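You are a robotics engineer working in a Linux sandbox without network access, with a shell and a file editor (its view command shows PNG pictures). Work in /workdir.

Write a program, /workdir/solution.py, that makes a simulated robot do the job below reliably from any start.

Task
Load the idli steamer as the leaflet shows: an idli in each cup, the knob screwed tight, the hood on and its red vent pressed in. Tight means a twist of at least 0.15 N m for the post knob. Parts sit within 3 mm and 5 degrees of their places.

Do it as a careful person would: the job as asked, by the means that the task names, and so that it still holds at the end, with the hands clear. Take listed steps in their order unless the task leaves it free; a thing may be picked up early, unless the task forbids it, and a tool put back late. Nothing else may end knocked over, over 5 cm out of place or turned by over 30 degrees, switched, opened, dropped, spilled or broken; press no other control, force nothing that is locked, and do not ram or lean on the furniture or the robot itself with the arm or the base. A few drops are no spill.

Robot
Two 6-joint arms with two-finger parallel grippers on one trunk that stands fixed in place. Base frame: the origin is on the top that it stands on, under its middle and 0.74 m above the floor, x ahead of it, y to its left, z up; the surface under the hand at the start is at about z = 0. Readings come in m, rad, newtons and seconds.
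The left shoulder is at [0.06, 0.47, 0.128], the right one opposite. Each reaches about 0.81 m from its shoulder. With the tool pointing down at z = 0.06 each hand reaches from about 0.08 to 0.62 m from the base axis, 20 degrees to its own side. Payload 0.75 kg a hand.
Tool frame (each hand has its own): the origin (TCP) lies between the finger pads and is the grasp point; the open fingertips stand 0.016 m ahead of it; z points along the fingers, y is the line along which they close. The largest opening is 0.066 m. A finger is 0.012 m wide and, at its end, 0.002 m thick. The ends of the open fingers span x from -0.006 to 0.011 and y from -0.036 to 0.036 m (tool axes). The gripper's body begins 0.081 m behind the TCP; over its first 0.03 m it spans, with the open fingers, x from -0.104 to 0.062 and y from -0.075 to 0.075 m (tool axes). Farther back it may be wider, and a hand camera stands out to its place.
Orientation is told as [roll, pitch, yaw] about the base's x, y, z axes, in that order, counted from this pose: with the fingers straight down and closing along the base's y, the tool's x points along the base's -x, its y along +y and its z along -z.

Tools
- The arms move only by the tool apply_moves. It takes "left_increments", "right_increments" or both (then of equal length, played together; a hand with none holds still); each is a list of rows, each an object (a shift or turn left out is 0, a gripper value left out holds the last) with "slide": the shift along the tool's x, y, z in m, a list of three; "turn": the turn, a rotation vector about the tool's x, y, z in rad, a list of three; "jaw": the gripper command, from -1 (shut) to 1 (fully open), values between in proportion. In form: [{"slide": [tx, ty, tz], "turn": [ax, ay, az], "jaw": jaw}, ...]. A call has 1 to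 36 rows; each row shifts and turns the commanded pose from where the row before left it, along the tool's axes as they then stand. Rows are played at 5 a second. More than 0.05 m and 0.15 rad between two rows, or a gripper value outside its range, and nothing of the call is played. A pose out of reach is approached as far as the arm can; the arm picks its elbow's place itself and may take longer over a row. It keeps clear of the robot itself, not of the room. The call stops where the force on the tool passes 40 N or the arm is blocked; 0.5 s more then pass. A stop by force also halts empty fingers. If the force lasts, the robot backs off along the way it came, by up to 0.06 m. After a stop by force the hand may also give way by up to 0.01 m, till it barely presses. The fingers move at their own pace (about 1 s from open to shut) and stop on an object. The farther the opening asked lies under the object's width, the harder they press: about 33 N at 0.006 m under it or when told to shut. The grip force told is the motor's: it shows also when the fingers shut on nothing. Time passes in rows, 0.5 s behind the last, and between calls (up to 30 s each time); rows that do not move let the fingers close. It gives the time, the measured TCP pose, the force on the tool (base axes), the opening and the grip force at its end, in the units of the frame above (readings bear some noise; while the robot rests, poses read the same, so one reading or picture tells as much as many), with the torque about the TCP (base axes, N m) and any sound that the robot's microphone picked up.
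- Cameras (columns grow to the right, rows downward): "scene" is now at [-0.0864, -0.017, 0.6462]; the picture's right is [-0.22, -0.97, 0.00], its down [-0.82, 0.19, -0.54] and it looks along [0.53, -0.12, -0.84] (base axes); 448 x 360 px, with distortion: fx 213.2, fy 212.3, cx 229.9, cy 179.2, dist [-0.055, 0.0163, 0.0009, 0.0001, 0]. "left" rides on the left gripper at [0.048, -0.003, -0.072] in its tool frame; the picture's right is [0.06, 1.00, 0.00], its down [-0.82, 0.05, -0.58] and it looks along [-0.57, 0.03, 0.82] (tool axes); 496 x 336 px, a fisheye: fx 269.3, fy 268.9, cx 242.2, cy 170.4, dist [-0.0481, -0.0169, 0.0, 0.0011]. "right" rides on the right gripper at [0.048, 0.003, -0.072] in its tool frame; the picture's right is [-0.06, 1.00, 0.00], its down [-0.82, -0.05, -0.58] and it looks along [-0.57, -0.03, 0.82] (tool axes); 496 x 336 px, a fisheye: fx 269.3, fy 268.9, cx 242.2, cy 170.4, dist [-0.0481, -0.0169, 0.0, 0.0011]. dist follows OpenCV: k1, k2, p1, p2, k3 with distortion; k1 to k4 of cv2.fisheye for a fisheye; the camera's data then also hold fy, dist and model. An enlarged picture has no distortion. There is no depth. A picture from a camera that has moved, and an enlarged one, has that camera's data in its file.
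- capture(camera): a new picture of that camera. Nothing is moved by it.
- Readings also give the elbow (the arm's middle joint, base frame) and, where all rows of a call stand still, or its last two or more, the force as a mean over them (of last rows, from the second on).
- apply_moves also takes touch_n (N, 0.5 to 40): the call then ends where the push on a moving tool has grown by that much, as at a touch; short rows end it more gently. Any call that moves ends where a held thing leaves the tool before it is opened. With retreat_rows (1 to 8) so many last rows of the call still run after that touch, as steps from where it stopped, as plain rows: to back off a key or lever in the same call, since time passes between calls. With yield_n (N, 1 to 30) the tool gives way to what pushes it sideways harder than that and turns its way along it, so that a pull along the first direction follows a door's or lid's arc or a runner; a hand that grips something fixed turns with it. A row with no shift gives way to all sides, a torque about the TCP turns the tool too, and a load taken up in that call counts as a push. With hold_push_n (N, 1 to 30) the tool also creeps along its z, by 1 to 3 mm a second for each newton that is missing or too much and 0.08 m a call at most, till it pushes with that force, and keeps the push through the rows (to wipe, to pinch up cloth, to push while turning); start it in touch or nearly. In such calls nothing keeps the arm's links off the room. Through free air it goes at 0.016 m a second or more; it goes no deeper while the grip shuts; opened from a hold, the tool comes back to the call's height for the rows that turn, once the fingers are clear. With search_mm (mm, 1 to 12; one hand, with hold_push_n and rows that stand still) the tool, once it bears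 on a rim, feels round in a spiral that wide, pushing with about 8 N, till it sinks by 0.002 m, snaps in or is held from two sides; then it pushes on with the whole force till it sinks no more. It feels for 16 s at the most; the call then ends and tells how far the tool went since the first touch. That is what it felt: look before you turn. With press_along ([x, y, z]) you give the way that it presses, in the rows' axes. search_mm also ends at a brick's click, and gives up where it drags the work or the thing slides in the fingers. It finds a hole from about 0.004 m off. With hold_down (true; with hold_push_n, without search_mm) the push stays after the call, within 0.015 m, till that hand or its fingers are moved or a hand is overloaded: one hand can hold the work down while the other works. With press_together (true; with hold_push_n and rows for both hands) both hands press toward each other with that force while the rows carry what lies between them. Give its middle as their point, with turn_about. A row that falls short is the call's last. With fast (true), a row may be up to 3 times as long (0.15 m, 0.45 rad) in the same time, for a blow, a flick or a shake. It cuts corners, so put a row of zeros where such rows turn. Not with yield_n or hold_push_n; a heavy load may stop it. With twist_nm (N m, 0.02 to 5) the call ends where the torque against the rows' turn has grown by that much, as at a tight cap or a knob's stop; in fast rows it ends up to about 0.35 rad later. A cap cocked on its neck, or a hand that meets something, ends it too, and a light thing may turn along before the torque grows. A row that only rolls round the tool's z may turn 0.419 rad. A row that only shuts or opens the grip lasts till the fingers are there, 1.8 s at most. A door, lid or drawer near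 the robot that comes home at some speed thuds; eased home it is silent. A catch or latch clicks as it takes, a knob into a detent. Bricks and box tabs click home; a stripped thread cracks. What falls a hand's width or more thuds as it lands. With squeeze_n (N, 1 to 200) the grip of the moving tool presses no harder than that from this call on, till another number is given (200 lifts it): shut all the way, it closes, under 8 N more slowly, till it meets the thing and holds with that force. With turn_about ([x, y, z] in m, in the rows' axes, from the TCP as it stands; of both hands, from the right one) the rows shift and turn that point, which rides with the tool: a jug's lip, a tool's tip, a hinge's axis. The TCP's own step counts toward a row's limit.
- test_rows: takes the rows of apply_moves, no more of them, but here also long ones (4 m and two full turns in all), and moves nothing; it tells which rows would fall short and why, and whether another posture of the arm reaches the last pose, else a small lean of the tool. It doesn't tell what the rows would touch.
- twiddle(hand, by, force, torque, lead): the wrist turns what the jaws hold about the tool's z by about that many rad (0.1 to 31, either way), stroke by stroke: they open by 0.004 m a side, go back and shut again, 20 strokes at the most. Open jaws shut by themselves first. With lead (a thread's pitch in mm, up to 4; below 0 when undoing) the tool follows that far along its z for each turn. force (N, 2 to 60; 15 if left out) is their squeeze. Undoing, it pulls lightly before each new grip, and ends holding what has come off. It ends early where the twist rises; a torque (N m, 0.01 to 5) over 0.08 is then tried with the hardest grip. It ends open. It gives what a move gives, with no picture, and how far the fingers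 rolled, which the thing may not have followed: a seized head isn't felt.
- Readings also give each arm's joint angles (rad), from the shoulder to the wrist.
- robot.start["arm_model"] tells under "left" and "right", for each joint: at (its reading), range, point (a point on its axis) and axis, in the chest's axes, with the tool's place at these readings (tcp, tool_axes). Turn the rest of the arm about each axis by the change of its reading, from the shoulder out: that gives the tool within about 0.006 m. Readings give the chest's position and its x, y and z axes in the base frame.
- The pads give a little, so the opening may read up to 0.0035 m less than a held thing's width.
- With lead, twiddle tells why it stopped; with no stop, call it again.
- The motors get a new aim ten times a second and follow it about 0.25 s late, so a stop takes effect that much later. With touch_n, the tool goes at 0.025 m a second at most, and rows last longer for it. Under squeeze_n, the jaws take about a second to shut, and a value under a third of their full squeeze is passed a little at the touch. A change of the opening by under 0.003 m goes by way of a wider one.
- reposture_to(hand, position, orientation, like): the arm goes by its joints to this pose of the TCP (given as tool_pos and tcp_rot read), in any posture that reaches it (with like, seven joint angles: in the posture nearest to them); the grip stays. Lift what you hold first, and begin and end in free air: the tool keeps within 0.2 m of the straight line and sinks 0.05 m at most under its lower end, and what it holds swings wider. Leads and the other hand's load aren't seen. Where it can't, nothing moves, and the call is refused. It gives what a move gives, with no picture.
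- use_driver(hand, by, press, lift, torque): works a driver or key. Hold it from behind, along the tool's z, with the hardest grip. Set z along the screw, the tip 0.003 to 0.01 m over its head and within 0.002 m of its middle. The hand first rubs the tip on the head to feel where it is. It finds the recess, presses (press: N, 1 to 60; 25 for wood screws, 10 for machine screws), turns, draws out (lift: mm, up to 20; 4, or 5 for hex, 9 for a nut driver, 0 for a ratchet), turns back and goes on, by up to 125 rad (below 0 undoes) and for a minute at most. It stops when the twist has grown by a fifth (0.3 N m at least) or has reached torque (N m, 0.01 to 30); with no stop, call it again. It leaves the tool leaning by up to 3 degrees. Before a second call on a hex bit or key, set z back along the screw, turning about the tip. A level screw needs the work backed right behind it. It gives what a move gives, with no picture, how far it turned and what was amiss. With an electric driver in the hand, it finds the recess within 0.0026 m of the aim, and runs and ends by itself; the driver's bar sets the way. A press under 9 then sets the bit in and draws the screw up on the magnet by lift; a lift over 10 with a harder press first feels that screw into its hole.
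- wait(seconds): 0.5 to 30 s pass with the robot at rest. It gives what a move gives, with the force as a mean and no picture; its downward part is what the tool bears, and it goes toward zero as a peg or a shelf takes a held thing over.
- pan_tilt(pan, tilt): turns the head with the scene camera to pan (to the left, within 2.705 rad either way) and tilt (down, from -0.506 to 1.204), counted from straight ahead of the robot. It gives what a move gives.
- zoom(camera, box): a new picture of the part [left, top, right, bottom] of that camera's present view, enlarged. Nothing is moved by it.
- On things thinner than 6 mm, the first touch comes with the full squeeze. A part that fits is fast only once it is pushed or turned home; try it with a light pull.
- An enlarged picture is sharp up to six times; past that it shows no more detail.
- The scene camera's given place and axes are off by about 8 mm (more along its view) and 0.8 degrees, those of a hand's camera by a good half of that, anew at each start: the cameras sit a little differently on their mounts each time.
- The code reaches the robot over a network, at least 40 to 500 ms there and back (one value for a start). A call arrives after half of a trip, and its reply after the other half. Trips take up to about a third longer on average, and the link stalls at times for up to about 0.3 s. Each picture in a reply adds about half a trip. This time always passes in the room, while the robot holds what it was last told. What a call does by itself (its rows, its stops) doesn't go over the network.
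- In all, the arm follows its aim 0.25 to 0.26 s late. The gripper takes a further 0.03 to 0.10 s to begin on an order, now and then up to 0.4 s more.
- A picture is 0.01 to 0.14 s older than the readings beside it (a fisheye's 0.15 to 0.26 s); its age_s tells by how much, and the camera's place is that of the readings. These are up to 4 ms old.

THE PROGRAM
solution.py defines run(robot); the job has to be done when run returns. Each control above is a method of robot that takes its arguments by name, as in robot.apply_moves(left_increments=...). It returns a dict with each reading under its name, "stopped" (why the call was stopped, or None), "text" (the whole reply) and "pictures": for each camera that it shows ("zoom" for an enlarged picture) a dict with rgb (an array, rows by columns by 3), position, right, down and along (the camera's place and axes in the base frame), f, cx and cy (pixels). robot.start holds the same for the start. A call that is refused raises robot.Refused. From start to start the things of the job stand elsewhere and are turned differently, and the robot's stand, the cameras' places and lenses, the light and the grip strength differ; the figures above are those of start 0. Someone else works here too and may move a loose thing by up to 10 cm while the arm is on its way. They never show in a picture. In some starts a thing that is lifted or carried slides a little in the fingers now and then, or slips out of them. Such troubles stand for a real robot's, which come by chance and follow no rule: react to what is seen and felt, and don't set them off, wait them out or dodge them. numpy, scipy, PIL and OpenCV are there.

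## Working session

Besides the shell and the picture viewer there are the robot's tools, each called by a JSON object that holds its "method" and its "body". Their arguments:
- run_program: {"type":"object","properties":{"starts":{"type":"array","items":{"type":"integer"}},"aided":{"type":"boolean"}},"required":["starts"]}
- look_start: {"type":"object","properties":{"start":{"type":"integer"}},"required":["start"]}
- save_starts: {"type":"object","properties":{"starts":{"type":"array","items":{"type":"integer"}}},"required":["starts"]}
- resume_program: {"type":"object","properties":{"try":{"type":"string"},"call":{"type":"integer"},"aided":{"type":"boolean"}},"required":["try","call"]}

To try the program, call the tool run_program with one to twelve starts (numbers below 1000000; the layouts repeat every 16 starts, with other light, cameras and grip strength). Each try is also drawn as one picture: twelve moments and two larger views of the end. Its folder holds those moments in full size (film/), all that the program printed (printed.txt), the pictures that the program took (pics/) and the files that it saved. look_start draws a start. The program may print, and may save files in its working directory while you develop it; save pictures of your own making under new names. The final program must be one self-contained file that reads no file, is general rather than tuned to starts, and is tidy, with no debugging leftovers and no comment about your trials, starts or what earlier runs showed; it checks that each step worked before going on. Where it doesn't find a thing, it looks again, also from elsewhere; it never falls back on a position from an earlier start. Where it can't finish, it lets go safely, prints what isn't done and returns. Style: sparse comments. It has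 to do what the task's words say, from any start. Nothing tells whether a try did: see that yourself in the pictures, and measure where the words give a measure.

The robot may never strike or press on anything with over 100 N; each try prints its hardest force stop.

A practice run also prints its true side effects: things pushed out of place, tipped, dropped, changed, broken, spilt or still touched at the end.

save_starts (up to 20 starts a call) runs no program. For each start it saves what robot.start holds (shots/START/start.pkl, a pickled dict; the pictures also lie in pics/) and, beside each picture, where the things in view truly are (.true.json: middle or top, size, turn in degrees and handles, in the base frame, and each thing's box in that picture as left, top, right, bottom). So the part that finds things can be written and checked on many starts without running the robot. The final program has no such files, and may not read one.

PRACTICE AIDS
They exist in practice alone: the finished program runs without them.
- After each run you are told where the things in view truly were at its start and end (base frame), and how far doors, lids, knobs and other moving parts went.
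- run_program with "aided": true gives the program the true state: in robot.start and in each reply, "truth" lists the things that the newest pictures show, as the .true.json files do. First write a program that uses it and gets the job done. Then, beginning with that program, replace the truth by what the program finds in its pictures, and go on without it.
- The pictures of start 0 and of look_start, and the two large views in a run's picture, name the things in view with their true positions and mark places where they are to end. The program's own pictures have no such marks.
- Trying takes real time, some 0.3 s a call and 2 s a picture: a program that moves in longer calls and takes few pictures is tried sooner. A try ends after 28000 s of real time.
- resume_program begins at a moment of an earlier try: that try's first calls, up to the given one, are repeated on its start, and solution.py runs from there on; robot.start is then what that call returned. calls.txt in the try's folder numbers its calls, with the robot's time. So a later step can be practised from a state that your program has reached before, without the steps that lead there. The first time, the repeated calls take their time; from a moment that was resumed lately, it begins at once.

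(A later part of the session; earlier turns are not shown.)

{"method": "run_program", "body": {"starts": [108,109,110,111,112,113,114,115], "aided": true}}

```text
start 108: the program ran to its end; ended at 960 s after 579 calls; force stops 0; side effects: none; picture: runs/018_start108/film.png
truly, at the start (base frame, m): steamer dish middle [0.312, -0.123, 0.079], turned -90.0 degrees; idli mould middle [0.209, 0.056, 0.021], turned -92.0 degrees; idli middle [0.033, -0.13, 0.011], turned -167.0 degrees; idli middle [0.206, -0.379, 0.015], turned -92.0 degrees; idli middle [0.244, -0.458, 0.015], turned -92.0 degrees; idli mould middle [0.25, 0.217, 0.021], turned -55.0 degrees; idli middle [0.149, -0.078, 0.011], turned 120.0 degrees; idli middle [0.216, -0.282, 0.015], turned 107.0 degrees; idli middle [0.437, -0.449, 0.013], turned 128.0 degrees; idli mould middle [0.415, 0.227, 0.021], turned -110.0 degrees; idli middle [0.305, -0.278, 0.016], turned -75.0 degrees; idli middle [0.454, -0.2, 0.011], turned 153.0 degrees; idli middle [0.333, -0.455, 0.015], turned -55.0 degrees; steamer hood middle [0.46, 0.05, 0.088], turned -90.0 degrees; post knob middle [0.084, -0.23, 0.011], turned 159.0 degrees; steam vent middle [0.083, -0.314, 0.012], turned 2.0 degrees
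truly, at the end (base frame, m): steamer dish middle [0.305, -0.128, 0.079], turned -91.0 degrees; idli mould middle [0.299, -0.127, 0.041], turned -96.0 degrees; idli middle [0.323, -0.167, 0.076], turned 161.0 degrees; idli middle [0.262, -0.125, 0.118], turned -132.0 degrees; idli middle [0.33, -0.092, 0.118], turned 154.0 degrees; idli mould middle [0.299, -0.128, 0.083], turned -95.0 degrees; idli middle [0.322, -0.168, 0.034], turned 103.0 degrees; idli middle [0.331, -0.093, 0.076], turned 73.0 degrees; idli middle [0.261, -0.123, 0.034], turned -169.0 degrees; idli mould middle [0.308, -0.123, 0.125], turned 145.0 degrees; idli middle [0.261, -0.125, 0.076], turned -81.0 degrees; idli middle [0.33, -0.093, 0.034], turned -43.0 degrees; idli middle [0.322, -0.168, 0.118], turned 28.0 degrees; steamer hood middle [0.304, -0.128, 0.11], turned -90.0 degrees; post knob middle [0.305, -0.128, 0.157], turned 117.0 degrees; steam vent middle [0.304, -0.128, 0.2], turned 104.0 degrees

start 109: the program ran to its end; ended at 1028 s after 548 calls; force stops 0; side effects: none; picture: runs/018_start109/film.png
truly, at the start (base frame, m): steamer dish middle [0.375, -0.16, 0.079], turned -90.0 degrees; idli mould middle [0.279, 0.01, 0.021], turned -90.0 degrees; idli middle [0.176, -0.308, 0.013], turned -175.0 degrees; idli middle [0.308, -0.326, 0.016], turned 54.0 degrees; idli middle [0.512, -0.536, 0.011], turned -76.0 degrees; idli mould middle [0.3, 0.167, 0.021], turned -55.0 degrees; idli middle [0.515, -0.339, 0.011], turned 50.0 degrees; idli middle [0.266, -0.445, 0.015], turned -8.0 degrees; idli middle [0.338, -0.508, 0.015], turned -88.0 degrees; idli mould middle [0.469, 0.195, 0.021], turned -101.0 degrees; idli middle [0.508,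 -0.188, 0.011], turned 85.0 degrees; idli middle [0.504, -0.43, 0.011], turned 133.0 degrees; idli middle [0.389, -0.431, 0.015], turned -17.0 degrees; steamer hood middle [0.51, 0.0, 0.088], turned -90.0 degrees; post knob middle [0.149, -0.137, 0.011], turned 160.0 degrees; steam vent middle [0.16, 0.051, 0.012], turned -144.0 degrees
truly, at the end (base frame, m): steamer dish middle [0.364, -0.167, 0.079], turned -90.0 degrees; idli mould middle [0.359, -0.167, 0.041], turned -91.0 degrees; idli middle [0.32, -0.166, 0.118], turned 117.0 degrees; idli middle [0.384, -0.205, 0.118], turned 113.0 degrees; idli middle [0.322, -0.166, 0.034], turned -26.0 degrees; idli mould middle [0.359, -0.167, 0.083], turned -91.0 degrees; idli middle [0.386, -0.205, 0.034], turned 93.0 degrees; idli middle [0.388, -0.13, 0.118], turned -123.0 degrees; idli middle [0.388, -0.129, 0.076], turned 8.0 degrees; idli mould middle [0.367, -0.162, 0.125], turned 149.0 degrees; idli middle [0.386, -0.131, 0.034], turned -46.0 degrees; idli middle [0.385, -0.206, 0.076], turned -171.0 degrees; idli middle [0.321, -0.167, 0.076], turned 12.0 degrees; steamer hood middle [0.364, -0.167, 0.11], turned -89.0 degrees; post knob middle [0.364, -0.167, 0.157], turned 118.0 degrees; steam vent middle [0.364, -0.167, 0.2], turned 179.0 degrees

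start 110: the program ran to its end; ended at 995 s after 595 calls; force stops 0; side effects: none; picture: runs/018_start110/film.png
truly, at the start (base frame, m): steamer dish middle [0.325, -0.11, 0.079], turned -90.0 degrees; idli mould middle [0.229, 0.06, 0.021], turned -90.0 degrees; idli middle [0.202, -0.468, 0.015], turned -6.0 degrees; idli middle [0.121, -0.354, 0.011], turned 63.0 degrees; idli middle [0.088, -0.194, 0.011], turned -157.0 degrees; idli mould middle [0.25, 0.217, 0.021], turned -55.0 degrees; idli middle [0.226, -0.262, 0.015], turned 121.0 degrees; idli middle [0.452, -0.478, 0.011], turned -171.0 degrees; idli middle [0.464, -0.159, 0.011], turned 87.0 degrees; idli mould middle [0.427, 0.227, 0.021], turned -97.0 degrees; idli middle [0.342, -0.348, 0.015], turned -27.0 degrees; idli middle [0.31, -0.466, 0.015], turned 85.0 degrees; idli middle [0.47, -0.301, 0.011], turned 73.0 degrees; steamer hood middle [0.46, 0.05, 0.088], turned -90.0 degrees; post knob middle [0.086, -0.078, 0.011], turned 77.0 degrees; steam vent middle [0.191, -0.078, 0.012], turned -13.0 degrees
truly, at the end (base frame, m): steamer dish middle [0.325, -0.114, 0.079], turned -89.0 degrees; idli mould middle [0.319, -0.114, 0.041], turned -89.0 degrees; idli middle [0.347, -0.076, 0.118], turned -113.0 degrees; idli middle [0.284, -0.114, 0.118], turned -2.0 degrees; idli middle [0.281, -0.114, 0.076], turned 150.0 degrees; idli mould middle [0.319, -0.114, 0.083], turned -89.0 degrees; idli middle [0.282, -0.114, 0.034], turned -129.0 degrees; idli middle [0.347, -0.151, 0.034], turned -138.0 degrees; idli mould middle [0.328, -0.109, 0.125], turned 150.0 degrees; idli middle [0.347, -0.151, 0.076], turned 69.0 degrees; idli middle [0.347, -0.15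, 0.118], turned 174.0 degrees; idli middle [0.345, -0.077, 0.034], turned -56.0 degrees; steamer hood middle [0.324, -0.115, 0.11], turned -84.0 degrees; post knob middle [0.325, -0.114, 0.157], turned 36.0 degrees; steam vent middle [0.324, -0.115, 0.2], turned 0.0 degrees; filter lid middle [0.255, 0.395, 0.014], turned -90.0 degrees
fill cup: the idli is not where it was

start 111: the program ran to its end; ended at 985 s after 547 calls; force stops 0; side effects: none; picture: runs/018_start111/film.png
truly, at the start (base frame, m): steamer dish middle [0.325, -0.11, 0.079], turned -90.0 degrees; idli mould middle [0.229, 0.06, 0.021], turned -90.0 degrees; idli middle [0.271, -0.271, 0.015], turned -88.0 degrees; idli middle [0.225, -0.395, 0.015], turned -3.0 degrees; idli middle [0.319, -0.37, 0.015], turned 165.0 degrees; idli mould middle [0.25, 0.217, 0.021], turned -55.0 degrees; idli middle [0.07, -0.177, 0.011], turned 87.0 degrees; idli middle [0.463, -0.253, 0.011], turned -135.0 degrees; idli middle [0.454, -0.356, 0.011], turned 129.0 degrees; idli mould middle [0.415, 0.227, 0.021], turned -110.0 degrees; idli middle [0.287, -0.469, 0.016], turned 10.0 degrees; idli middle [0.083, -0.3, 0.011], turned -136.0 degrees; idli middle [0.368, -0.443, 0.015], turned -90.0 degrees; steamer hood middle [0.46, 0.05, 0.088], turned -90.0 degrees; post knob middle [0.122, -0.014, 0.011], turned -124.0 degrees; steam vent middle [0.141, -0.11, 0.012], turned -149.0 degrees
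truly, at the end (base frame, m): steamer dish middle [0.323, -0.114, 0.079], turned -90.0 degrees; idli mould middle [0.318, -0.115, 0.041], turned -90.0 degrees; idli middle [0.28, -0.115, 0.034], turned -8.0 degrees; idli middle [0.28, -0.113, 0.118], turned 103.0 degrees; idli middle [0.28, -0.113, 0.076], turned 172.0 degrees; idli mould middle [0.318, -0.114, 0.083], turned -91.0 degrees; idli middle [0.346, -0.077, 0.076], turned 86.0 degrees; idli middle [0.345, -0.077, 0.034], turned 33.0 degrees; idli middle [0.345, -0.152, 0.034], turned 161.0 degrees; idli mould middle [0.327, -0.109, 0.125], turned 149.0 degrees; idli middle [0.345, -0.152, 0.118], turned 111.0 degrees; idli middle [0.347, -0.077, 0.118], turned 39.0 degrees; idli middle [0.345, -0.152, 0.076], turned -18.0 degrees; steamer hood middle [0.323, -0.115, 0.11], turned -90.0 degrees; post knob middle [0.323, -0.114, 0.157], turned 155.0 degrees; steam vent middle [0.323, -0.115, 0.2], turned -178.0 degrees

start 112: the program ran to its end; ended at 915 s after 559 calls; force stops 0; side effects: none; picture: runs/018_start112/film.png
truly, at the start (base frame, m): steamer dish middle [0.4, -0.222, 0.079], turned -95.0 degrees; idli mould middle [0.279, -0.04, 0.021], turned -90.0 degrees; idli middle [0.307, -0.391, 0.015], turned -17.0 degrees; idli middle [0.185, -0.346, 0.013], turned -63.0 degrees; idli middle [0.495, -0.427, 0.013], turned 153.0 degrees; idli mould middle [0.3, 0.117, 0.021], turned -55.0 degrees; idli middle [0.119, -0.229, 0.011], turned -82.0 degrees; idli middle [0.34, -0.465, 0.015], turned -90.0 degrees; idli middle [0.41, -0.541, 0.015], turned 166.0 degrees; idli mould middle [0.469, 0.123, 0.021], turned -97.0 degrees; idli middle [0.405, -0.385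, 0.015], turned 92.0 degrees; idli middle [0.418, -0.465, 0.015], turned -90.0 degrees; idli middle [0.028, -0.307, 0.011], turned -42.0 degrees; steamer hood middle [0.51, -0.05, 0.088], turned -90.0 degrees; post knob middle [0.249, -0.161, 0.011], turned 43.0 degrees; steam vent middle [0.534, -0.34, 0.012], turned -64.0 degrees
truly, at the end (base frame, m): steamer dish middle [0.398, -0.222, 0.079], turned -97.0 degrees; idli mould middle [0.393, -0.22, 0.041], turned -97.0 degrees; idli middle [0.415, -0.262, 0.076], turned -47.0 degrees; idli middle [0.355, -0.215, 0.034], turned 3.0 degrees; idli mould middle [0.392, -0.221, 0.083], turned -96.0 degrees; idli middle [0.423, -0.187, 0.118], turned -96.0 degrees; idli middle [0.414, -0.262, 0.118], turned -113.0 degrees; idli middle [0.355, -0.217, 0.076], turned -141.0 degrees; idli mould middle [0.392, -0.221, 0.125], turned -97.0 degrees; idli middle [0.415, -0.261, 0.034], turned 64.0 degrees; idli middle [0.426, -0.188, 0.034], turned -179.0 degrees; idli middle [0.355, -0.216, 0.118], turned -168.0 degrees; steamer hood middle [0.399, -0.222, 0.11], turned -102.0 degrees; post knob middle [0.398, -0.222, 0.157], turned 36.0 degrees; steam vent middle [0.399, -0.222, 0.2], turned -33.0 degrees; tap seal middle [0.32, 0.465, 0.013], turned -90.0 degrees
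fill cup: the right arm was stopped: stopped in row 13 (right hand): the held thing left the tool; the commanded pose is now the measured one
recover: the idli is not in the fingers

start 113: the program ran to its end; ended at 1122 s after 566 calls; force stops 0; side effects: none; picture: runs/018_start113/film.png
truly, at the start (base frame, m): steamer dish middle [0.375, -0.16, 0.079], turned -90.0 degrees; idli mould middle [0.279, 0.01, 0.021], turned -90.0 degrees; idli middle [0.521, -0.497, 0.011], turned -162.0 degrees; idli middle [0.24, -0.46, 0.015], turned 162.0 degrees; idli middle [0.065, -0.185, 0.011], turned -143.0 degrees; idli mould middle [0.3, 0.167, 0.021], turned -55.0 degrees; idli middle [0.512, -0.184, 0.011], turned 76.0 degrees; idli middle [0.264, -0.324, 0.015], turned -99.0 degrees; idli middle [0.44, -0.392, 0.015], turned -91.0 degrees; idli mould middle [0.463, 0.194, 0.021], turned -100.0 degrees; idli middle [0.338, -0.416, 0.015], turned 102.0 degrees; idli middle [0.528, -0.375, 0.011], turned -79.0 degrees; idli middle [0.412, -0.311, 0.016], turned -141.0 degrees; steamer hood middle [0.51, 0.0, 0.088], turned -90.0 degrees; post knob middle [0.221, -0.097, 0.011], turned -2.0 degrees; steam vent middle [0.157, -0.087, 0.012], turned 61.0 degrees
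truly, at the end (base frame, m): steamer dish middle [0.371, -0.164, 0.079], turned -93.0 degrees; idli mould middle [0.365, -0.164, 0.041], turned -95.0 degrees; idli middle [0.327, -0.16, 0.034], turned -110.0 degrees; idli middle [0.327, -0.161, 0.118], turned 143.0 degrees; idli middle [0.389, -0.203, 0.118], turned -143.0 degrees; idli mould middle [0.365, -0.164, 0.083], turned -93.0 degrees; idli middle [0.391, -0.204, 0.076], turned -34.0 degrees; idli mould middle [0.374, -0.16, 0.125], turned 146.0 degrees; idli middle [0.395, -0.129, 0.118], turned 140.0 degrees; idli middle [0.389, -0.203, 0.034], turned -30.0 degrees; idli middle [0.328, -0.163, 0.076], turned -121.0 degrees; steamer hood middle [0.371, -0.165, 0.11], turned -87.0 degrees; post knob middle [0.371, -0.164, 0.157], turned -36.0 degrees; steam vent middle [0.371, -0.165, 0.2], turned 34.0 degrees; steel platter middle [0.34, -0.415, 0.006], turned -90.0 degrees; filter lid middle [0.305, 0.345, 0.014], turned -90.0 degrees

start 114: the program ran to its end; ended at 906 s after 561 calls; force stops 0; side effects: none; picture: runs/018_start114/film.png
truly, at the start (base frame, m): steamer dish middle [0.322, -0.121, 0.079], turned -91.0 degrees; idli mould middle [0.229, 0.06, 0.021], turned -90.0 degrees; idli middle [0.185, -0.292, 0.015], turned 106.0 degrees; idli middle [0.467, -0.184, 0.011], turned -126.0 degrees; idli middle [0.301, -0.485, 0.016], turned 91.0 degrees; idli mould middle [0.25, 0.217, 0.021], turned -55.0 degrees; idli middle [0.284, -0.303, 0.015], turned -89.0 degrees; idli middle [0.029, -0.265, 0.011], turned -153.0 degrees; idli middle [0.349, -0.277, 0.015], turned -177.0 degrees; idli mould middle [0.415, 0.227, 0.021], turned -110.0 degrees;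 idli middle [0.443, -0.446, 0.013], turned -73.0 degrees; idli middle [0.321, -0.383, 0.015], turned 66.0 degrees; idli middle [0.459, -0.361, 0.011], turned -77.0 degrees; steamer hood middle [0.46, 0.05, 0.088], turned -90.0 degrees; post knob middle [0.086, -0.162, 0.011], turned -101.0 degrees; steam vent middle [0.455, -0.098, 0.012], turned -118.0 degrees
truly, at the end (base frame, m): steamer dish middle [0.322, -0.126, 0.079], turned -88.0 degrees; idli mould middle [0.316, -0.127, 0.041], turned -88.0 degrees; idli middle [0.344, -0.164, 0.076], turned 48.0 degrees; idli middle [0.342, -0.089, 0.118], turned 152.0 degrees; idli mould middle [0.316, -0.127, 0.083], turned -89.0 degrees; idli middle [0.279, -0.127, 0.076], turned -86.0 degrees; idli middle [0.278, -0.126, 0.118], turned 99.0 degrees; idli middle [0.342, -0.088, 0.076], turned -114.0 degrees; idli mould middle [0.324, -0.121, 0.125], turned 151.0 degrees; idli middle [0.279, -0.127, 0.034], turned -16.0 degrees; idli middle [0.344, -0.164, 0.118], turned 136.0 degrees; idli middle [0.345, -0.163, 0.034], turned -25.0 degrees; steamer hood middle [0.322, -0.127, 0.11], turned -81.0 degrees; post knob middle [0.322, -0.126, 0.157], turned -147.0 degrees; steam vent middle [0.322, -0.127, 0.2], turned 162.0 degrees; filter lid middle [0.255, 0.395, 0.014], turned -90.0 degrees

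start 115: the program ran to its end; ended at 1249 s after 572 calls; force stops 0; side effects: none; picture: runs/018_start115/film.png
truly, at the start (base frame, m): steamer dish middle [0.345, -0.12, 0.079], turned -91.0 degrees; idli mould middle [0.242, 0.058, 0.021], turned -89.0 degrees; idli middle [0.206, -0.35, 0.015], turned -96.0 degrees; idli middle [0.366, -0.449, 0.015], turned 34.0 degrees; idli middle [0.055, -0.177, 0.011], turned 95.0 degrees; idli mould middle [0.25, 0.217, 0.021], turned -55.0 degrees; idli middle [0.086, -0.298, 0.011], turned 143.0 degrees; idli middle [0.29, -0.365, 0.015], turned -90.0 degrees; idli middle [0.227, -0.446, 0.015], turned 25.0 degrees; idli mould middle [0.418, 0.264, 0.021], turned -97.0 degrees; idli middle [-0.009, -0.317, 0.011], turned 121.0 degrees; idli middle [0.368, -0.365, 0.015], turned -90.0 degrees; idli middle [0.466, -0.334, 0.011], turned 35.0 degrees; steamer hood middle [0.46, 0.05, 0.088], turned -90.0 degrees; post knob middle [0.484, -0.147, 0.011], turned -91.0 degrees; steam vent middle [0.092, -0.028, 0.012], turned -61.0 degrees
truly, at the end (base frame, m): steamer dish middle [0.341, -0.126, 0.079], turned -92.0 degrees; idli mould middle [0.335, -0.126, 0.041], turned -92.0 degrees; idli middle [0.361, -0.165, 0.034], turned -143.0 degrees; idli middle [0.361, -0.164, 0.076], turned 92.0 degrees; idli mould middle [0.335, -0.126, 0.083], turned -92.0 degrees; idli middle [0.298, -0.125, 0.076], turned -173.0 degrees; idli middle [0.365, -0.163, 0.118], turned -26.0 degrees; idli middle [0.362, -0.087, 0.118], turned -83.0 degrees; idli mould middle [0.344, -0.121, 0.125], turned 152.0 degrees; idli middle [0.298, -0.127, 0.118], turned -5.0 degrees; idli middle [0.298, -0.125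, 0.034], turned -77.0 degrees; steamer hood middle [0.341, -0.127, 0.11], turned -83.0 degrees; post knob middle [0.341, -0.126, 0.157], turned -10.0 degrees; steam vent middle [0.341, -0.127, 0.2], turned -128.0 degrees; filter lid middle [0.255, 0.395, 0.014], turned -90.0 degrees; steel platter middle [0.29, -0.365, 0.006], turned -90.0 degrees
fill cup: the idli is not in the fingers
```

```bash
cd /workdir && python3 dev/fin.py $(ls runs | grep ^018_); for r in runs/018_*; do echo $r; grep -h "TROUBLE\|EXC" $r/dbg.txt | cut -c1-150; grep -h "real" $r/dbg.txt | tail -1; done; ls runs/018_start108; cat runs/018_start108/printed.txt | head
```

```text
018_start108 579 mould 0.4/y-5 0.5/y-4 0.4/y-4 | idli 4.5 4.4 3.4 3.2 4.3 2.5 2.3 3.0 4.5 | knob 0.0/z157 | hood 1.0/z110 | vent 1.0/z200
018_start109 548 mould 0.9/y-1 0.9/y-1 0.1/y-1 | idli 1.3 1.0 1.3 2.7 1.9 0.1 1.5 1.7 2.6 | knob 0.0/z157 | hood 0.0/z110 | vent 0.0/z200
018_start110 595 mould 0.1/y0 0.1/y0 0.1/y-1 | idli 0.8 0.2 1.0 1.3 0.5 0.2 1.3 2.0 0.8 | knob 0.0/z157 | hood 1.4/z110 | vent 1.4/z200
018_start111 547 mould 1.3/y0 0.9/y-1 1.0/y-1 | idli 1.0 0.6 1.0 1.0 1.6 1.0 1.0 1.0 2.6 | knob 0.0/z157 | hood 1.0/z110 | vent 1.0/z200
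018_start112 559 mould 1.5/y0 0.4/y1 0.3/y0 | idli 1.8 0.5 2.2 0.6 1.1 0.5 1.1 0.9 0.9 | knob 0.0/z157 | hood 1.0/z110 | vent 1.0/z200
018_start113 566 mould 0.5/y-2 0.3/y0 0.9/y-1 | idli 2.1 2.6 1.7 1.9 1.9 1.3 1.4 1.7 1.2 | knob 0.0/z157 | hood 1.0/z110 | vent 1.0/z200
018_start114 561 mould 0.8/y0 0.9/y-1 0.9/y-1 | idli 2.1 0.5 0.7 1.8 0.5 0.2 0.9 1.9 1.8 | knob 0.0/z157 | hood 1.0/z110 | vent 1.0/z200
018_start115 572 mould 0.2/y0 0.2/y0 0.3/y4 | idli 1.1 0.5 1.6 0.7 0.2 0.5 4.0 3.1 2.5 | knob 0.0/z157 | hood 1.0/z110 | vent 1.0/z200
runs/018_start108
 960.0  end; real 1088 s
runs/018_start109
1027.5  end; real 1116 s
runs/018_start110
 139.1    !! TROUBLE the idli is not where it was
 994.9  end; real 1120 s
runs/018_start111
 984.8  end; real 1119 s
runs/018_start112
 457.5    !! TROUBLE the right arm was stopped: stopped in row 13 (right hand): the held thing left the tool; the commanded pose is now the measured o
 458.5    !! TROUBLE the idli is not in the fingers
 914.6  end; real 1046 s
runs/018_start113
1122.1  end; real 1190 s
runs/018_start114
 906.4  end; real 1053 s
runs/018_start115
 586.1     !! TROUBLE the idli is not in the fingers
1248.4  end; real 1332 s
calls.txt
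dbg.txt
film
film.png
fits
pics
printed.txt
rec.pkl
snap
solution.py
```

View /workdir/runs/018_start108/film.png

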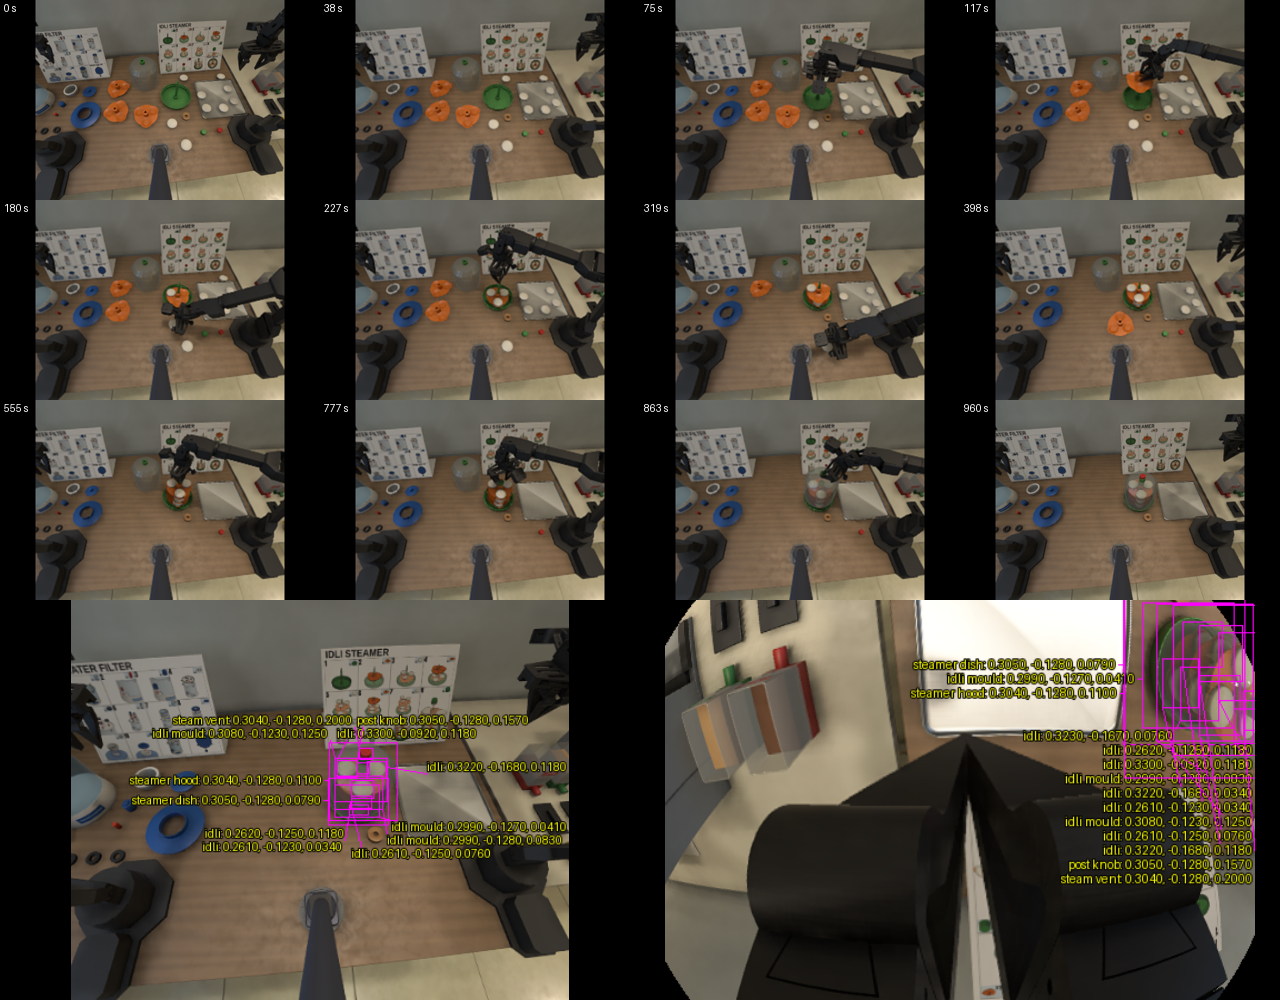

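```bash
cd /workdir && for s in 108 115 113 109; do echo == $s; grep "  steamer" runs/018_start$s/dbg.txt | cut -c1-200; done
```

```text
== 108
  91.0     steamer [ 315.6 -122.6    0.6] yaw 23.4 top askew [] true [([0.312, -0.123, 0.079], -90.0)] []
 226.8     steamer [ 315.9 -121.     1.1] yaw 23.4 top askew [1.5] true [([0.312, -0.121, 0.079], -91.0)] [(-4.0, 0)]
 237.3     steamer [ 315.5 -121.1    1. ] yaw 23.4 top askew [1.5] true [([0.312, -0.121, 0.079], -91.0)] [(-4.0, 0)]
 363.2     steamer [ 316.4 -121.4    0.9] yaw 23.4 top askew [1.3] true [([0.312, -0.122, 0.079], -92.0)] [(-4.0, 0), (-3.0, 0)]
 401.8     steamer [ 316.4 -121.8    0.7] yaw 23.4 top askew [1.3] true [([0.312, -0.122, 0.079], -92.0)] [(-4.0, 0), (-3.0, 0)]
 525.8     steamer [ 316.3 -121.3    0.6] yaw 23.4 top askew [1.9] true [([0.312, -0.121, 0.079], -92.0)] [(-4.0, 0), (-3.0, 0), (-3.0, 0)]
 839.7     steamer [ 308.4 -127.7    0.9] yaw 23.4 top askew [1.7] true [([0.304, -0.128, 0.079], -91.0)] [(-5.0, 0), (-4.0, 0), (-4.0, 0)]
== 115
 116.7     steamer [ 342.1 -118.    -0. ] yaw 30.5 top askew [] true [([0.345, -0.12, 0.079], -91.0)] []
 289.7     steamer [ 342.  -117.7   -0.3] yaw 30.5 top askew [-1.2] true [([0.345, -0.12, 0.079], -91.0)] [(0.0, 0)]
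 306.1     steamer [ 342.  -117.8   -0.6] yaw 30.5 top askew [-1.2] true [([0.345, -0.12, 0.079], -91.0)] [(0.0, 0)]
 471.5     steamer [ 343.3 -117.8   -0.5] yaw 30.5 top askew [-0.4] true [([0.346, -0.12, 0.079], -90.0)] [(0.0, 0), (0.0, 0)]
 521.5     steamer [ 343.2 -117.4   -0.4] yaw 30.5 top askew [-0.4] true [([0.346, -0.12, 0.079], -90.0)] [(0.0, 0), (0.0, 0)]
 737.4     steamer [ 344.  -116.9    0. ] yaw 30.5 top askew [4.4] true [([0.346, -0.12, 0.079], -89.0)] [(0.0, 0), (0.0, 0), (4.0, 0)]
1114.3     steamer [ 338.3 -123.8   -1. ] yaw 30.5 top askew [1.4] true [([0.341, -0.126, 0.079], -92.0)] [(0.0, 0), (0.0, 0), (4.0, 0)]
== 113
 108.8     steamer [ 373.3 -158.8   -0.6] yaw 25.3 top askew [] true [([0.375, -0.16, 0.079], -90.0)] []
 284.8     steamer [ 373.9 -156.8   -0.3] yaw 25.3 top askew [1.2] true [([0.375, -0.158, 0.079], -91.0)] [(-3.0, 0)]
 298.4     steamer [ 373.1 -157.3   -0.3] yaw 25.3 top askew [1.2] true [([0.375, -0.158, 0.079], -91.0)] [(-3.0, 0)]
 457.6     steamer [ 373.6 -156.3   -0.2] yaw 25.3 top askew [3.0] true [([0.375, -0.158, 0.079], -92.0)] [(-2.0, 0), (0.0, 0)]
 503.4     steamer [ 373.5 -156.6   -0.7] yaw 25.3 top askew [3.0] true [([0.375, -0.158, 0.079], -92.0)] [(-2.0, 0), (0.0, 0)]
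 665.0     steamer [ 373.7 -156.4   -0.6] yaw 25.3 top askew [2.5] true [([0.375, -0.158, 0.079], -92.0)] [(-2.0, 0), (0.0, 0), (0.0, 0)]
1016.1     steamer [ 368.8 -162.9   -0.7] yaw 25.3 top askew [1.2] true [([0.371, -0.164, 0.079], -93.0)] [(-2.0, 0), (0.0, 0), (-1.0, 0)]
== 109
 102.8     steamer [ 367.4 -161.2    0.4] yaw 25.8 top askew [] true [([0.375, -0.16, 0.079], -90.0)] []
 253.8     steamer [ 367.2 -161.2   -0.1] yaw 25.8 top askew [2.3] true [([0.375, -0.16, 0.079], -91.0)] [(-1.0, 0)]
 266.2     steamer [ 367.  -161.3    0. ] yaw 25.8 top askew [2.3] true [([0.375, -0.16, 0.079], -91.0)] [(-1.0, 0)]
 415.7     steamer [ 367.1 -160.    -0.2] yaw 25.8 top askew [1.9] true [([0.375, -0.16, 0.079], -92.0)] [(0.0, 0), (0.0, 0)]
 459.6     steamer [ 367.6 -160.8   -0. ] yaw 25.8 top askew [1.9] true [([0.375, -0.16, 0.079], -92.0)] [(0.0, 0), (0.0, 0)]
 596.0     steamer [ 367.8 -159.4    0.1] yaw 25.8 top askew [1.6] true [([0.375, -0.159, 0.079], -92.0)] [(-1.0, 0), (-1.0, 0), (0.0, 0)]
 919.2     steamer [ 356.6 -167.7   -0.4] yaw 25.8 top askew [2.9] true [([0.364, -0.167, 0.079], -90.0)] [(-1.0, 0), (-1.0, 0), (-1.0, 0)]
```

```bash
cd /workdir && cat dev/kn dev/lg dev/tr.py; dev/kn 018 108 2>/dev/null | tail -40
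```

```text
#!/bin/bash
sed -E 's/ tw [-0-9.]+//; s/\(\[[-0-9., ]+\], ([-0-9.]+)(, [0-9]+)?\)/\1\2/g' /workdir/runs/$1/dbg.txt | cut -c1-${3:-110} | head -${2:-40}
#!/bin/bash
# lg run start pattern [lines]
awk -v p="$3" '$0~p{f=1} f' /workdir/runs/$1_start$2/dbg.txt | grep -v -E "f[0-9]*_look_at_load|> (release|bring|thread|inspect)|None [a-z]* joints allow[^|]*$" | cut -c1-${5:-170} | head -${4:-40}
"""tr.py run name call0 call1: the truth of a thing over calls."""
import pickle,sys,numpy as np
R=pickle.load(open('/workdir/runs/%s/rec.pkl'%sys.argv[1],'rb')); calls={c['call']:c for c in R['calls']}; last={}
for c,tr in R['truth']:
    now=[(t['centre'],t['yaw'],t['tilt']) for t in tr if t['name']==sys.argv[2]]
    new=[n for n in now if n not in last.get(0,[])]; last[0]=now
    if int(sys.argv[3])<=c<=int(sys.argv[4]):
        k=calls.get(c); print(c,k and '%.1f w%.1f F%s %s'%(k['t'],k['width']*1000,k['F'],'/'.join(k['who'][-4:-1])),new)
```

```bash
cd /workdir && python3 dev/tr.py 018_start115 "idli mould" 215 340 | awk '$NF!="[]"' | cut -c1-220 | tail -30
```

```text
216 463.7 w60.8 F[-0.1, 1.3, -0.1] fill_cup/release/jaws [([0.34, -0.12, 0.083], -90.0, 0)]
234 499.0 w27.5 F[0.2, -0.4, -2.6] slide/follow/play [([0.418, 0.265, 0.04], -97.0, 1)]
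235 None [([0.418, 0.265, 0.041], -97.0, 1)]
236 504.5 w27.6 F[0.2, -0.4, 1.9] go/follow/play [([0.205, 0.016, 0.05], -143.0, 1)]
238 507.9 w27.6 F[-0.4, -0.2, 8.6] slide/follow/play [([0.205, 0.016, 0.021], -143.0, 0)]
251 540.0 w27.5 F[-0.1, -1.7, 0.6] take/grasp/jaws [([0.204, 0.016, 0.021], -143.0, 0)]
252 542.0 w27.5 F[1.3, 1.2, -3.5] slide/follow/play [([0.204, 0.015, 0.039], -143.0, 1)]
253 None [([0.204, 0.015, 0.041], -143.0, 1)]
254 550.4 w27.5 F[0.3, 0.6, 1.4] go/follow/play [([0.345, -0.115, 0.196], 150.0, 0)]
255 None [([0.345, -0.114, 0.195], 150.0, 0)]
256 None [([0.345, -0.115, 0.195], 150.0, 0)]
257 553.7 w27.5 F[0.3, 0.5, 1.5] slide/follow/play [([0.349, -0.114, 0.18], 150.0, 0)]
258 None [([0.349, -0.114, 0.179], 150.0, 0)]
259 556.9 w27.5 F[0.1, -0.8, 0.3] slide/follow/play [([0.35, -0.115, 0.165], 151.0, 0)]
260 560.0 w27.5 F[-1.9, -1.8, 6.1] slide/follow/play [([0.349, -0.115, 0.125], 151.0, 0)]
294 626.1 w51.6 F[-0.1, -0.5, 1.5] slide/follow/play [([0.349, -0.115, 0.125], 151.0, 2)]
295 627.6 w51.6 F[-0.5, -1.5, 0.7] aim/settle/play [([0.349, -0.115, 0.126], 152.0, 2)]
297 630.5 w51.6 F[0.5, -1.6, 0.6] aim/settle/play [([0.349, -0.115, 0.126], 152.0, 3)]
299 632.8 w60.4 F[-2.2, -1.6, 4.9] fill_cup/release/jaws [([0.341, -0.12, 0.083], -90.0, 0), ([0.349, -0.115, 0.125], 156.0, 1)]
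300 635.3 w60.5 F[0.4, 0.2, -2.7] slide/follow/play [([0.34, -0.12, 0.041], -89.0, 0), ([0.34, -0.12, 0.083], -90.0, 0), ([0.349, -0.115, 0.125], 155.0, 1)]
325 681.7 w60.5 F[-1.1, -2.2, -1.3] fill_cup/release/jaws [([0.349, -0.115, 0.125], 155.0, 0)]
```

```bash
cd /workdir && cat dev/lib2.py; ls runs/018_start108/pics | head -60 | tr '\n' ' '
```

```text
import sys,pickle,time,glob,json,os; sys.path[:0]=['/workdir','/workdir/dev']
exec(''.join(open(f).read() for f in sorted(glob.glob('/workdir/src/p[1-9]*.py'))))
from view import mont
np.set_printoptions(linewidth=200,suppress=True,precision=2)
KINDS={k.name:k for k in (DISH,MOULD,CAKE,KNOB,VENT,HOOD)}
class Dummy:
    class Refused(Exception): pass
def restore(run,call,robot=None):
    robot=robot or Dummy()
    class Loader(pickle.Unpickler):
        def persistent_load(s,p): return robot if p=='robot' else globals()[p[6:]] if p.startswith('class ') else KINDS[p]
    job,robot.start,t=Loader(open('/workdir/runs/%s/snap/%d.pkl'%(run,call),'rb')).load()
    return job
def rec(run): return pickle.load(open('/workdir/runs/%s/rec.pkl'%run,'rb'))
def pic_of(run,call):
    calls=[int(l.split()[0]) for l in open('/workdir/runs/%s/calls.txt'%run) if l.split()[-1] in('capture','zoom')]
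    pics=[p for p in sorted(glob.glob('/workdir/runs/%s/pics/*.png'%run)) if '/000_' not in p]
    p=pics[calls.index(call)]
    pic=json.load(open(p[:-4]+'.json')); pic['rgb']=cv2.imread(p)[...,::-1]
    return pic
def load_cam(run,meta):
    cam=Cam(pic_of(run,meta['call']),meta['pose'])
    for finger in finger_hulls(meta['width']): cam.cover(put(meta['tool'],finger))
    return cam
def show(cam,fits=(),up=1,g=.75,blind=True):
    im=(255*(np.clip(cam.rgb[...,::-1],0,255)/255.)**g).astype(np.uint8)
    if blind: im[cv2.morphologyEx(cam.blind,cv2.MORPH_GRADIENT,np.ones((2,2),np.uint8))>0]=(0,200,255)
    im=cv2.resize(im,None,fx=up,fy=up,interpolation=cv2.INTER_CUBIC)
    for f in fits:
        for c,X,n,goal,w,rim in f.marks:
            if c is not cam: continue
            uv=cam.project(put(f.T,X))
            for u,r,k in zip(uv,((uv-goal)*n).sum(1),w):
                cv2.circle(im,tuple(int(x) for x in ((u+.5)*up-.5)*8),8,(255,0,255) if k==0 else (255,255,0) if abs(r)<1.2 else (0,0,255),-1,cv2.LINE_AA,3)
    return im
def truth_at(R,call,name):
    out=None
    for c,tr in R['truth']:
        if c>call: break
        now=[t for t in tr if t['name']==name]
        if now: out=now
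    return out
000_left.json 000_left.png 000_right.json 000_right.png 000_scene.json 000_scene.png 007_scene.json 007_scene.png 008_zoom.json 008_zoom.png 009_zoom.json 009_zoom.png 010_zoom.json 010_zoom.png 011_zoom.json 011_zoom.png 012_zoom.json 012_zoom.png 013_zoom.json 013_zoom.png 016_left.json 016_left.png 018_left.json 018_left.png 021_left.json 021_left.png 024_left.json 024_left.png 026_left.json 026_left.png 030_right.json 030_right.png 033_right.json 033_right.png 035_right.json 035_right.png 038_right.json 038_right.png 040_right.json 040_right.png 043_right.json 043_right.png 045_right.json 045_right.png 048_right.json 048_right.png 051_zoom.json 051_zoom.png 052_zoom.json 052_zoom.png 053_zoom.json 053_zoom.png 054_zoom.json 054_zoom.png 055_zoom.json 055_zoom.png 056_zoom.json 056_zoom.png 059_zoom.json 059_zoom.png 
```

```bash
cd /workdir && dev/lg 018 115 " 586.1" 44 190
```

```text
 586.1      ## apply_moves stopped in row 5 (right hand): the held thing left the tool; the commanded pose is now the measured one stopped in row 5 (right hand): the held thing left the tool
 586.1     !! TROUBLE the idli is not in the fingers
 586.1  snapshot 272
 586.1  > recover
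 590.1   > survey
 593.8    go right at [ 300. -470.  300.] yaw -0 tilt -0 off [-0.3 -0.3 -0.9]
 593.8      detect dish 1 of 1 [(array([ 345.3, -118.7]), np.float64(0.84))]
 593.8      detect knob 0 of 2 []
 593.8  snapshot 281
 593.8  > fill_cup
 593.8   > take right idli[ 293. -369.    0.]  
 605.1    go right at [ 296.7 -353.    74.2] yaw 78 tilt -15 off [ 1.  -0.7 -1.3]
 605.1    f128_sight white share 0.99/0.99 n 79 at [ 288.9 -364.9    3.1] moved [0.3 0.3 3.1] lean 0.4 turned -0.0
 615.3    look_at_load slid 1.4 middle in tool [0.8 0.1 9.7] rot [15.7 -0.1] F [ 0.8 -0.1 -2.9] w 51.6
 621.0   go right at [ 365.8 -157.9  165.1] yaw 144 tilt -16 off [-1.5 -0.5  0.2]
 621.0   look_at_load slid 3.4 middle in tool [1.4 0.2 6.6] rot [16.1  0.1] F [-1.8 -3.6 -1.7] w 51.6
 621.0   f132_sight orange share 0.99/0.98 n 151 at [ 343.  -118.2  104.3] moved [-0.3 -0.2  0.1] lean 0.1 turned -0.0
 630.5    look_at_load slid 0.2 middle in tool [1.4 0.1 6.6] rot [16.1 -0.1] F [ 0.5 -1.6  0.6] w 51.6
 630.5   aim off [-0.1 -0.2 -0.8] [0.  0.2 0.2] F [ 0.5 -1.6  0.6] w 51.6
 635.3   f134_sight orange share 0.87/0.86 n 198 at [ 343.5 -118.   104.1] moved [ 0.5  0.2 -0.1] lean 0.7 turned 4.3
 635.3   f135_sight white share 0.99/0.99 n 79 at [ 368.7 -154.7  105.6] moved [ 0.5 -1.6 -0.6] lean 0.7 turned -0.0
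 635.3  snapshot 301
 635.3  > fill_cup
 635.3   > take right idli[ -11. -317.    0.]  
 642.8    go right at [ -20.8 -293.    70.5] yaw 113 tilt -25 off [ 0.3 -0.5  1.2]
 642.8    f136_sight white share 1.00/1.00 n 79 at [ -11.6 -315.7   -0.3] moved [ 1.3  0.4 -0.3] lean 0.3 turned 0.0
 661.4    look_at_load slid 0.4 middle in tool [-0.4  0.2 12.4] rot [24.3  0.3] F [-0.2 -0.1 -3.5] w 51.7
 668.5   go right at [ 299.5 -123.6  167.8] yaw -10 tilt -24 off [-0.5  1.2  1.3]
 668.5   look_at_load slid 0.3 middle in tool [-0.3  0.2 12.4] rot [24.8  0.4] F [-3.5 -4.3 -1.6] w 51.7
 668.5   f139_sight orange share 0.89/0.88 n 123 at [ 343.9 -117.5  104.2] moved [0.5 0.6 0. ] lean 1.0 turned 0.2
 679.2    look_at_load slid 0.1 middle in tool [-0.3  0.2 12.4] rot [24.6  0.3] F [-1.9 -2.3 -1.4] w 51.7
 679.2   aim off [ 0.2 -0.4  1. ] [0.5 0.2 0. ] F [-1.9 -2.3 -1.4] w 51.7
 684.1   f141_sight orange share 0.76/0.76 n 188 at [ 343.6 -118.5  103.8] moved [-0.4 -1.  -0.4] lean 0.4 turned -1.0
 684.1   f142_sight white share 1.00/1.00 n 79 at [ 300.2 -121.9  105.1] moved [-0.5 -0.1 -1.2] lean 0.3 turned 0.0
 684.1  snapshot 327
 684.1  > fill_cup
 684.1   > take right idli[ 228. -449.    0.]  
 689.9    go right at [ 254.1 -445.6   70.5] yaw 7 tilt -25 off [ 0.1  2.3 -0.2]
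 689.9    f143_sight white share 0.96/0.96 n 79 at [ 225.3 -443.5    4.4] moved [-2.2  1.8  4.4] lean 0.7 turned 0.0
 702.2    look_at_load slid 0.4 middle in tool [ 0.3  0.1 12.6] rot [25.2 -0.2] F [ 0.5  0.4 -3.1] w 51.9
 712.7   go right at [363.5 -79.9 167.3] yaw -101 tilt -25 off [-0.5 -2.9 -2. ]
 712.7   look_at_load slid 1.1 middle in tool [-0.3  0.1 13.5] rot [25.3 -0.2] F [ 0.5 -0.2  1. ] w 51.9
 712.7   f146_sight orange share 0.91/0.91 n 129 at [ 343.9 -118.4  104.5] moved [0.3 0.1 0.7] lean 0.4 turned 0.5
 724.6    look_at_load slid 0.1 middle in tool [-0.3  0.1 13.4] rot [25.  -0.3] F [ 2.7  3.4 -1.8] w 51.9
```

```bash
cd /workdir && python3 view.py 3 520 0.75 runs/018_start108/pics/{038_right,040_right,043_right,045_right,048_right,059_zoom}.png && cat view.py | head -30
```

```text
import sys,cv2,numpy as np
def mont(paths,out,cols=2,size=None,gain=1.0):
    ims=[cv2.imread(p) if isinstance(p,str) else p for p in paths]
    W=size or max(i.shape[1] for i in ims)
    ims=[cv2.resize(i,(W,int(i.shape[0]*W/i.shape[1])),interpolation=cv2.INTER_CUBIC if W>i.shape[1] else cv2.INTER_AREA) for i in ims]
    H=max(i.shape[0] for i in ims)
    rows=(len(ims)+cols-1)//cols
    M=np.zeros((rows*H,cols*W,3),np.uint8)
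    for k,i in enumerate(ims):
        if gain!=1: i=(255*(i/255.)**(1/gain)).astype(np.uint8)
        i=i.copy()
        if isinstance(paths[k],str): cv2.putText(i,paths[k].split('/')[-1][:-4],(3,14),0,.5,(0,255,255),1)
        M[k//cols*H:k//cols*H+i.shape[0],k%cols*W:k%cols*W+W]=i
    cv2.imwrite(out,M)
if __name__=='__main__':
    mont(sys.argv[4:],'tmp/v.png',int(sys.argv[1]),int(sys.argv[2]),float(sys.argv[3]))
def scatter(x,y,c=None,title='',W=300,H=260,line=False):
    im=np.full((H,W,3),255,np.uint8); x,y=np.asarray(x,float),np.asarray(y,float)
    lo,hi=np.array([x.min(),y.min()]),np.array([x.max(),y.max()]); pad=(hi-lo)*.06+1e-9; lo,hi=lo-pad,hi+pad
    f=lambda a,b:(int((a-lo[0])/(hi[0]-lo[0])*W),int(H-(b-lo[1])/(hi[1]-lo[1])*H))
    cv2.line(im,f(lo[0],0),f(hi[0],0),(180,180,180)); cv2.line(im,f(0,lo[1]),f(0,hi[1]),(180,180,180))
    c=np.zeros(len(x)) if c is None else (np.asarray(c,float)-np.min(c))/(np.ptp(c)+1e-9)
    for a,b,k in zip(x,y,c): cv2.circle(im,f(a,b),2,(int(255*(1-k)),0,int(255*k)),-1)
    cv2.putText(im,'%s y %.3g..%.3g'%(title,y.min(),y.max()),(3,12),0,.45,(0,0,0)); cv2.putText(im,'x %.3g..%.3g'%(x.min(),x.max()),(3,H-4),0,.45,(0,0,0)); cv2.rectangle(im,(0,0),(W-1,H-1),(0,0,0))
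    return im
```

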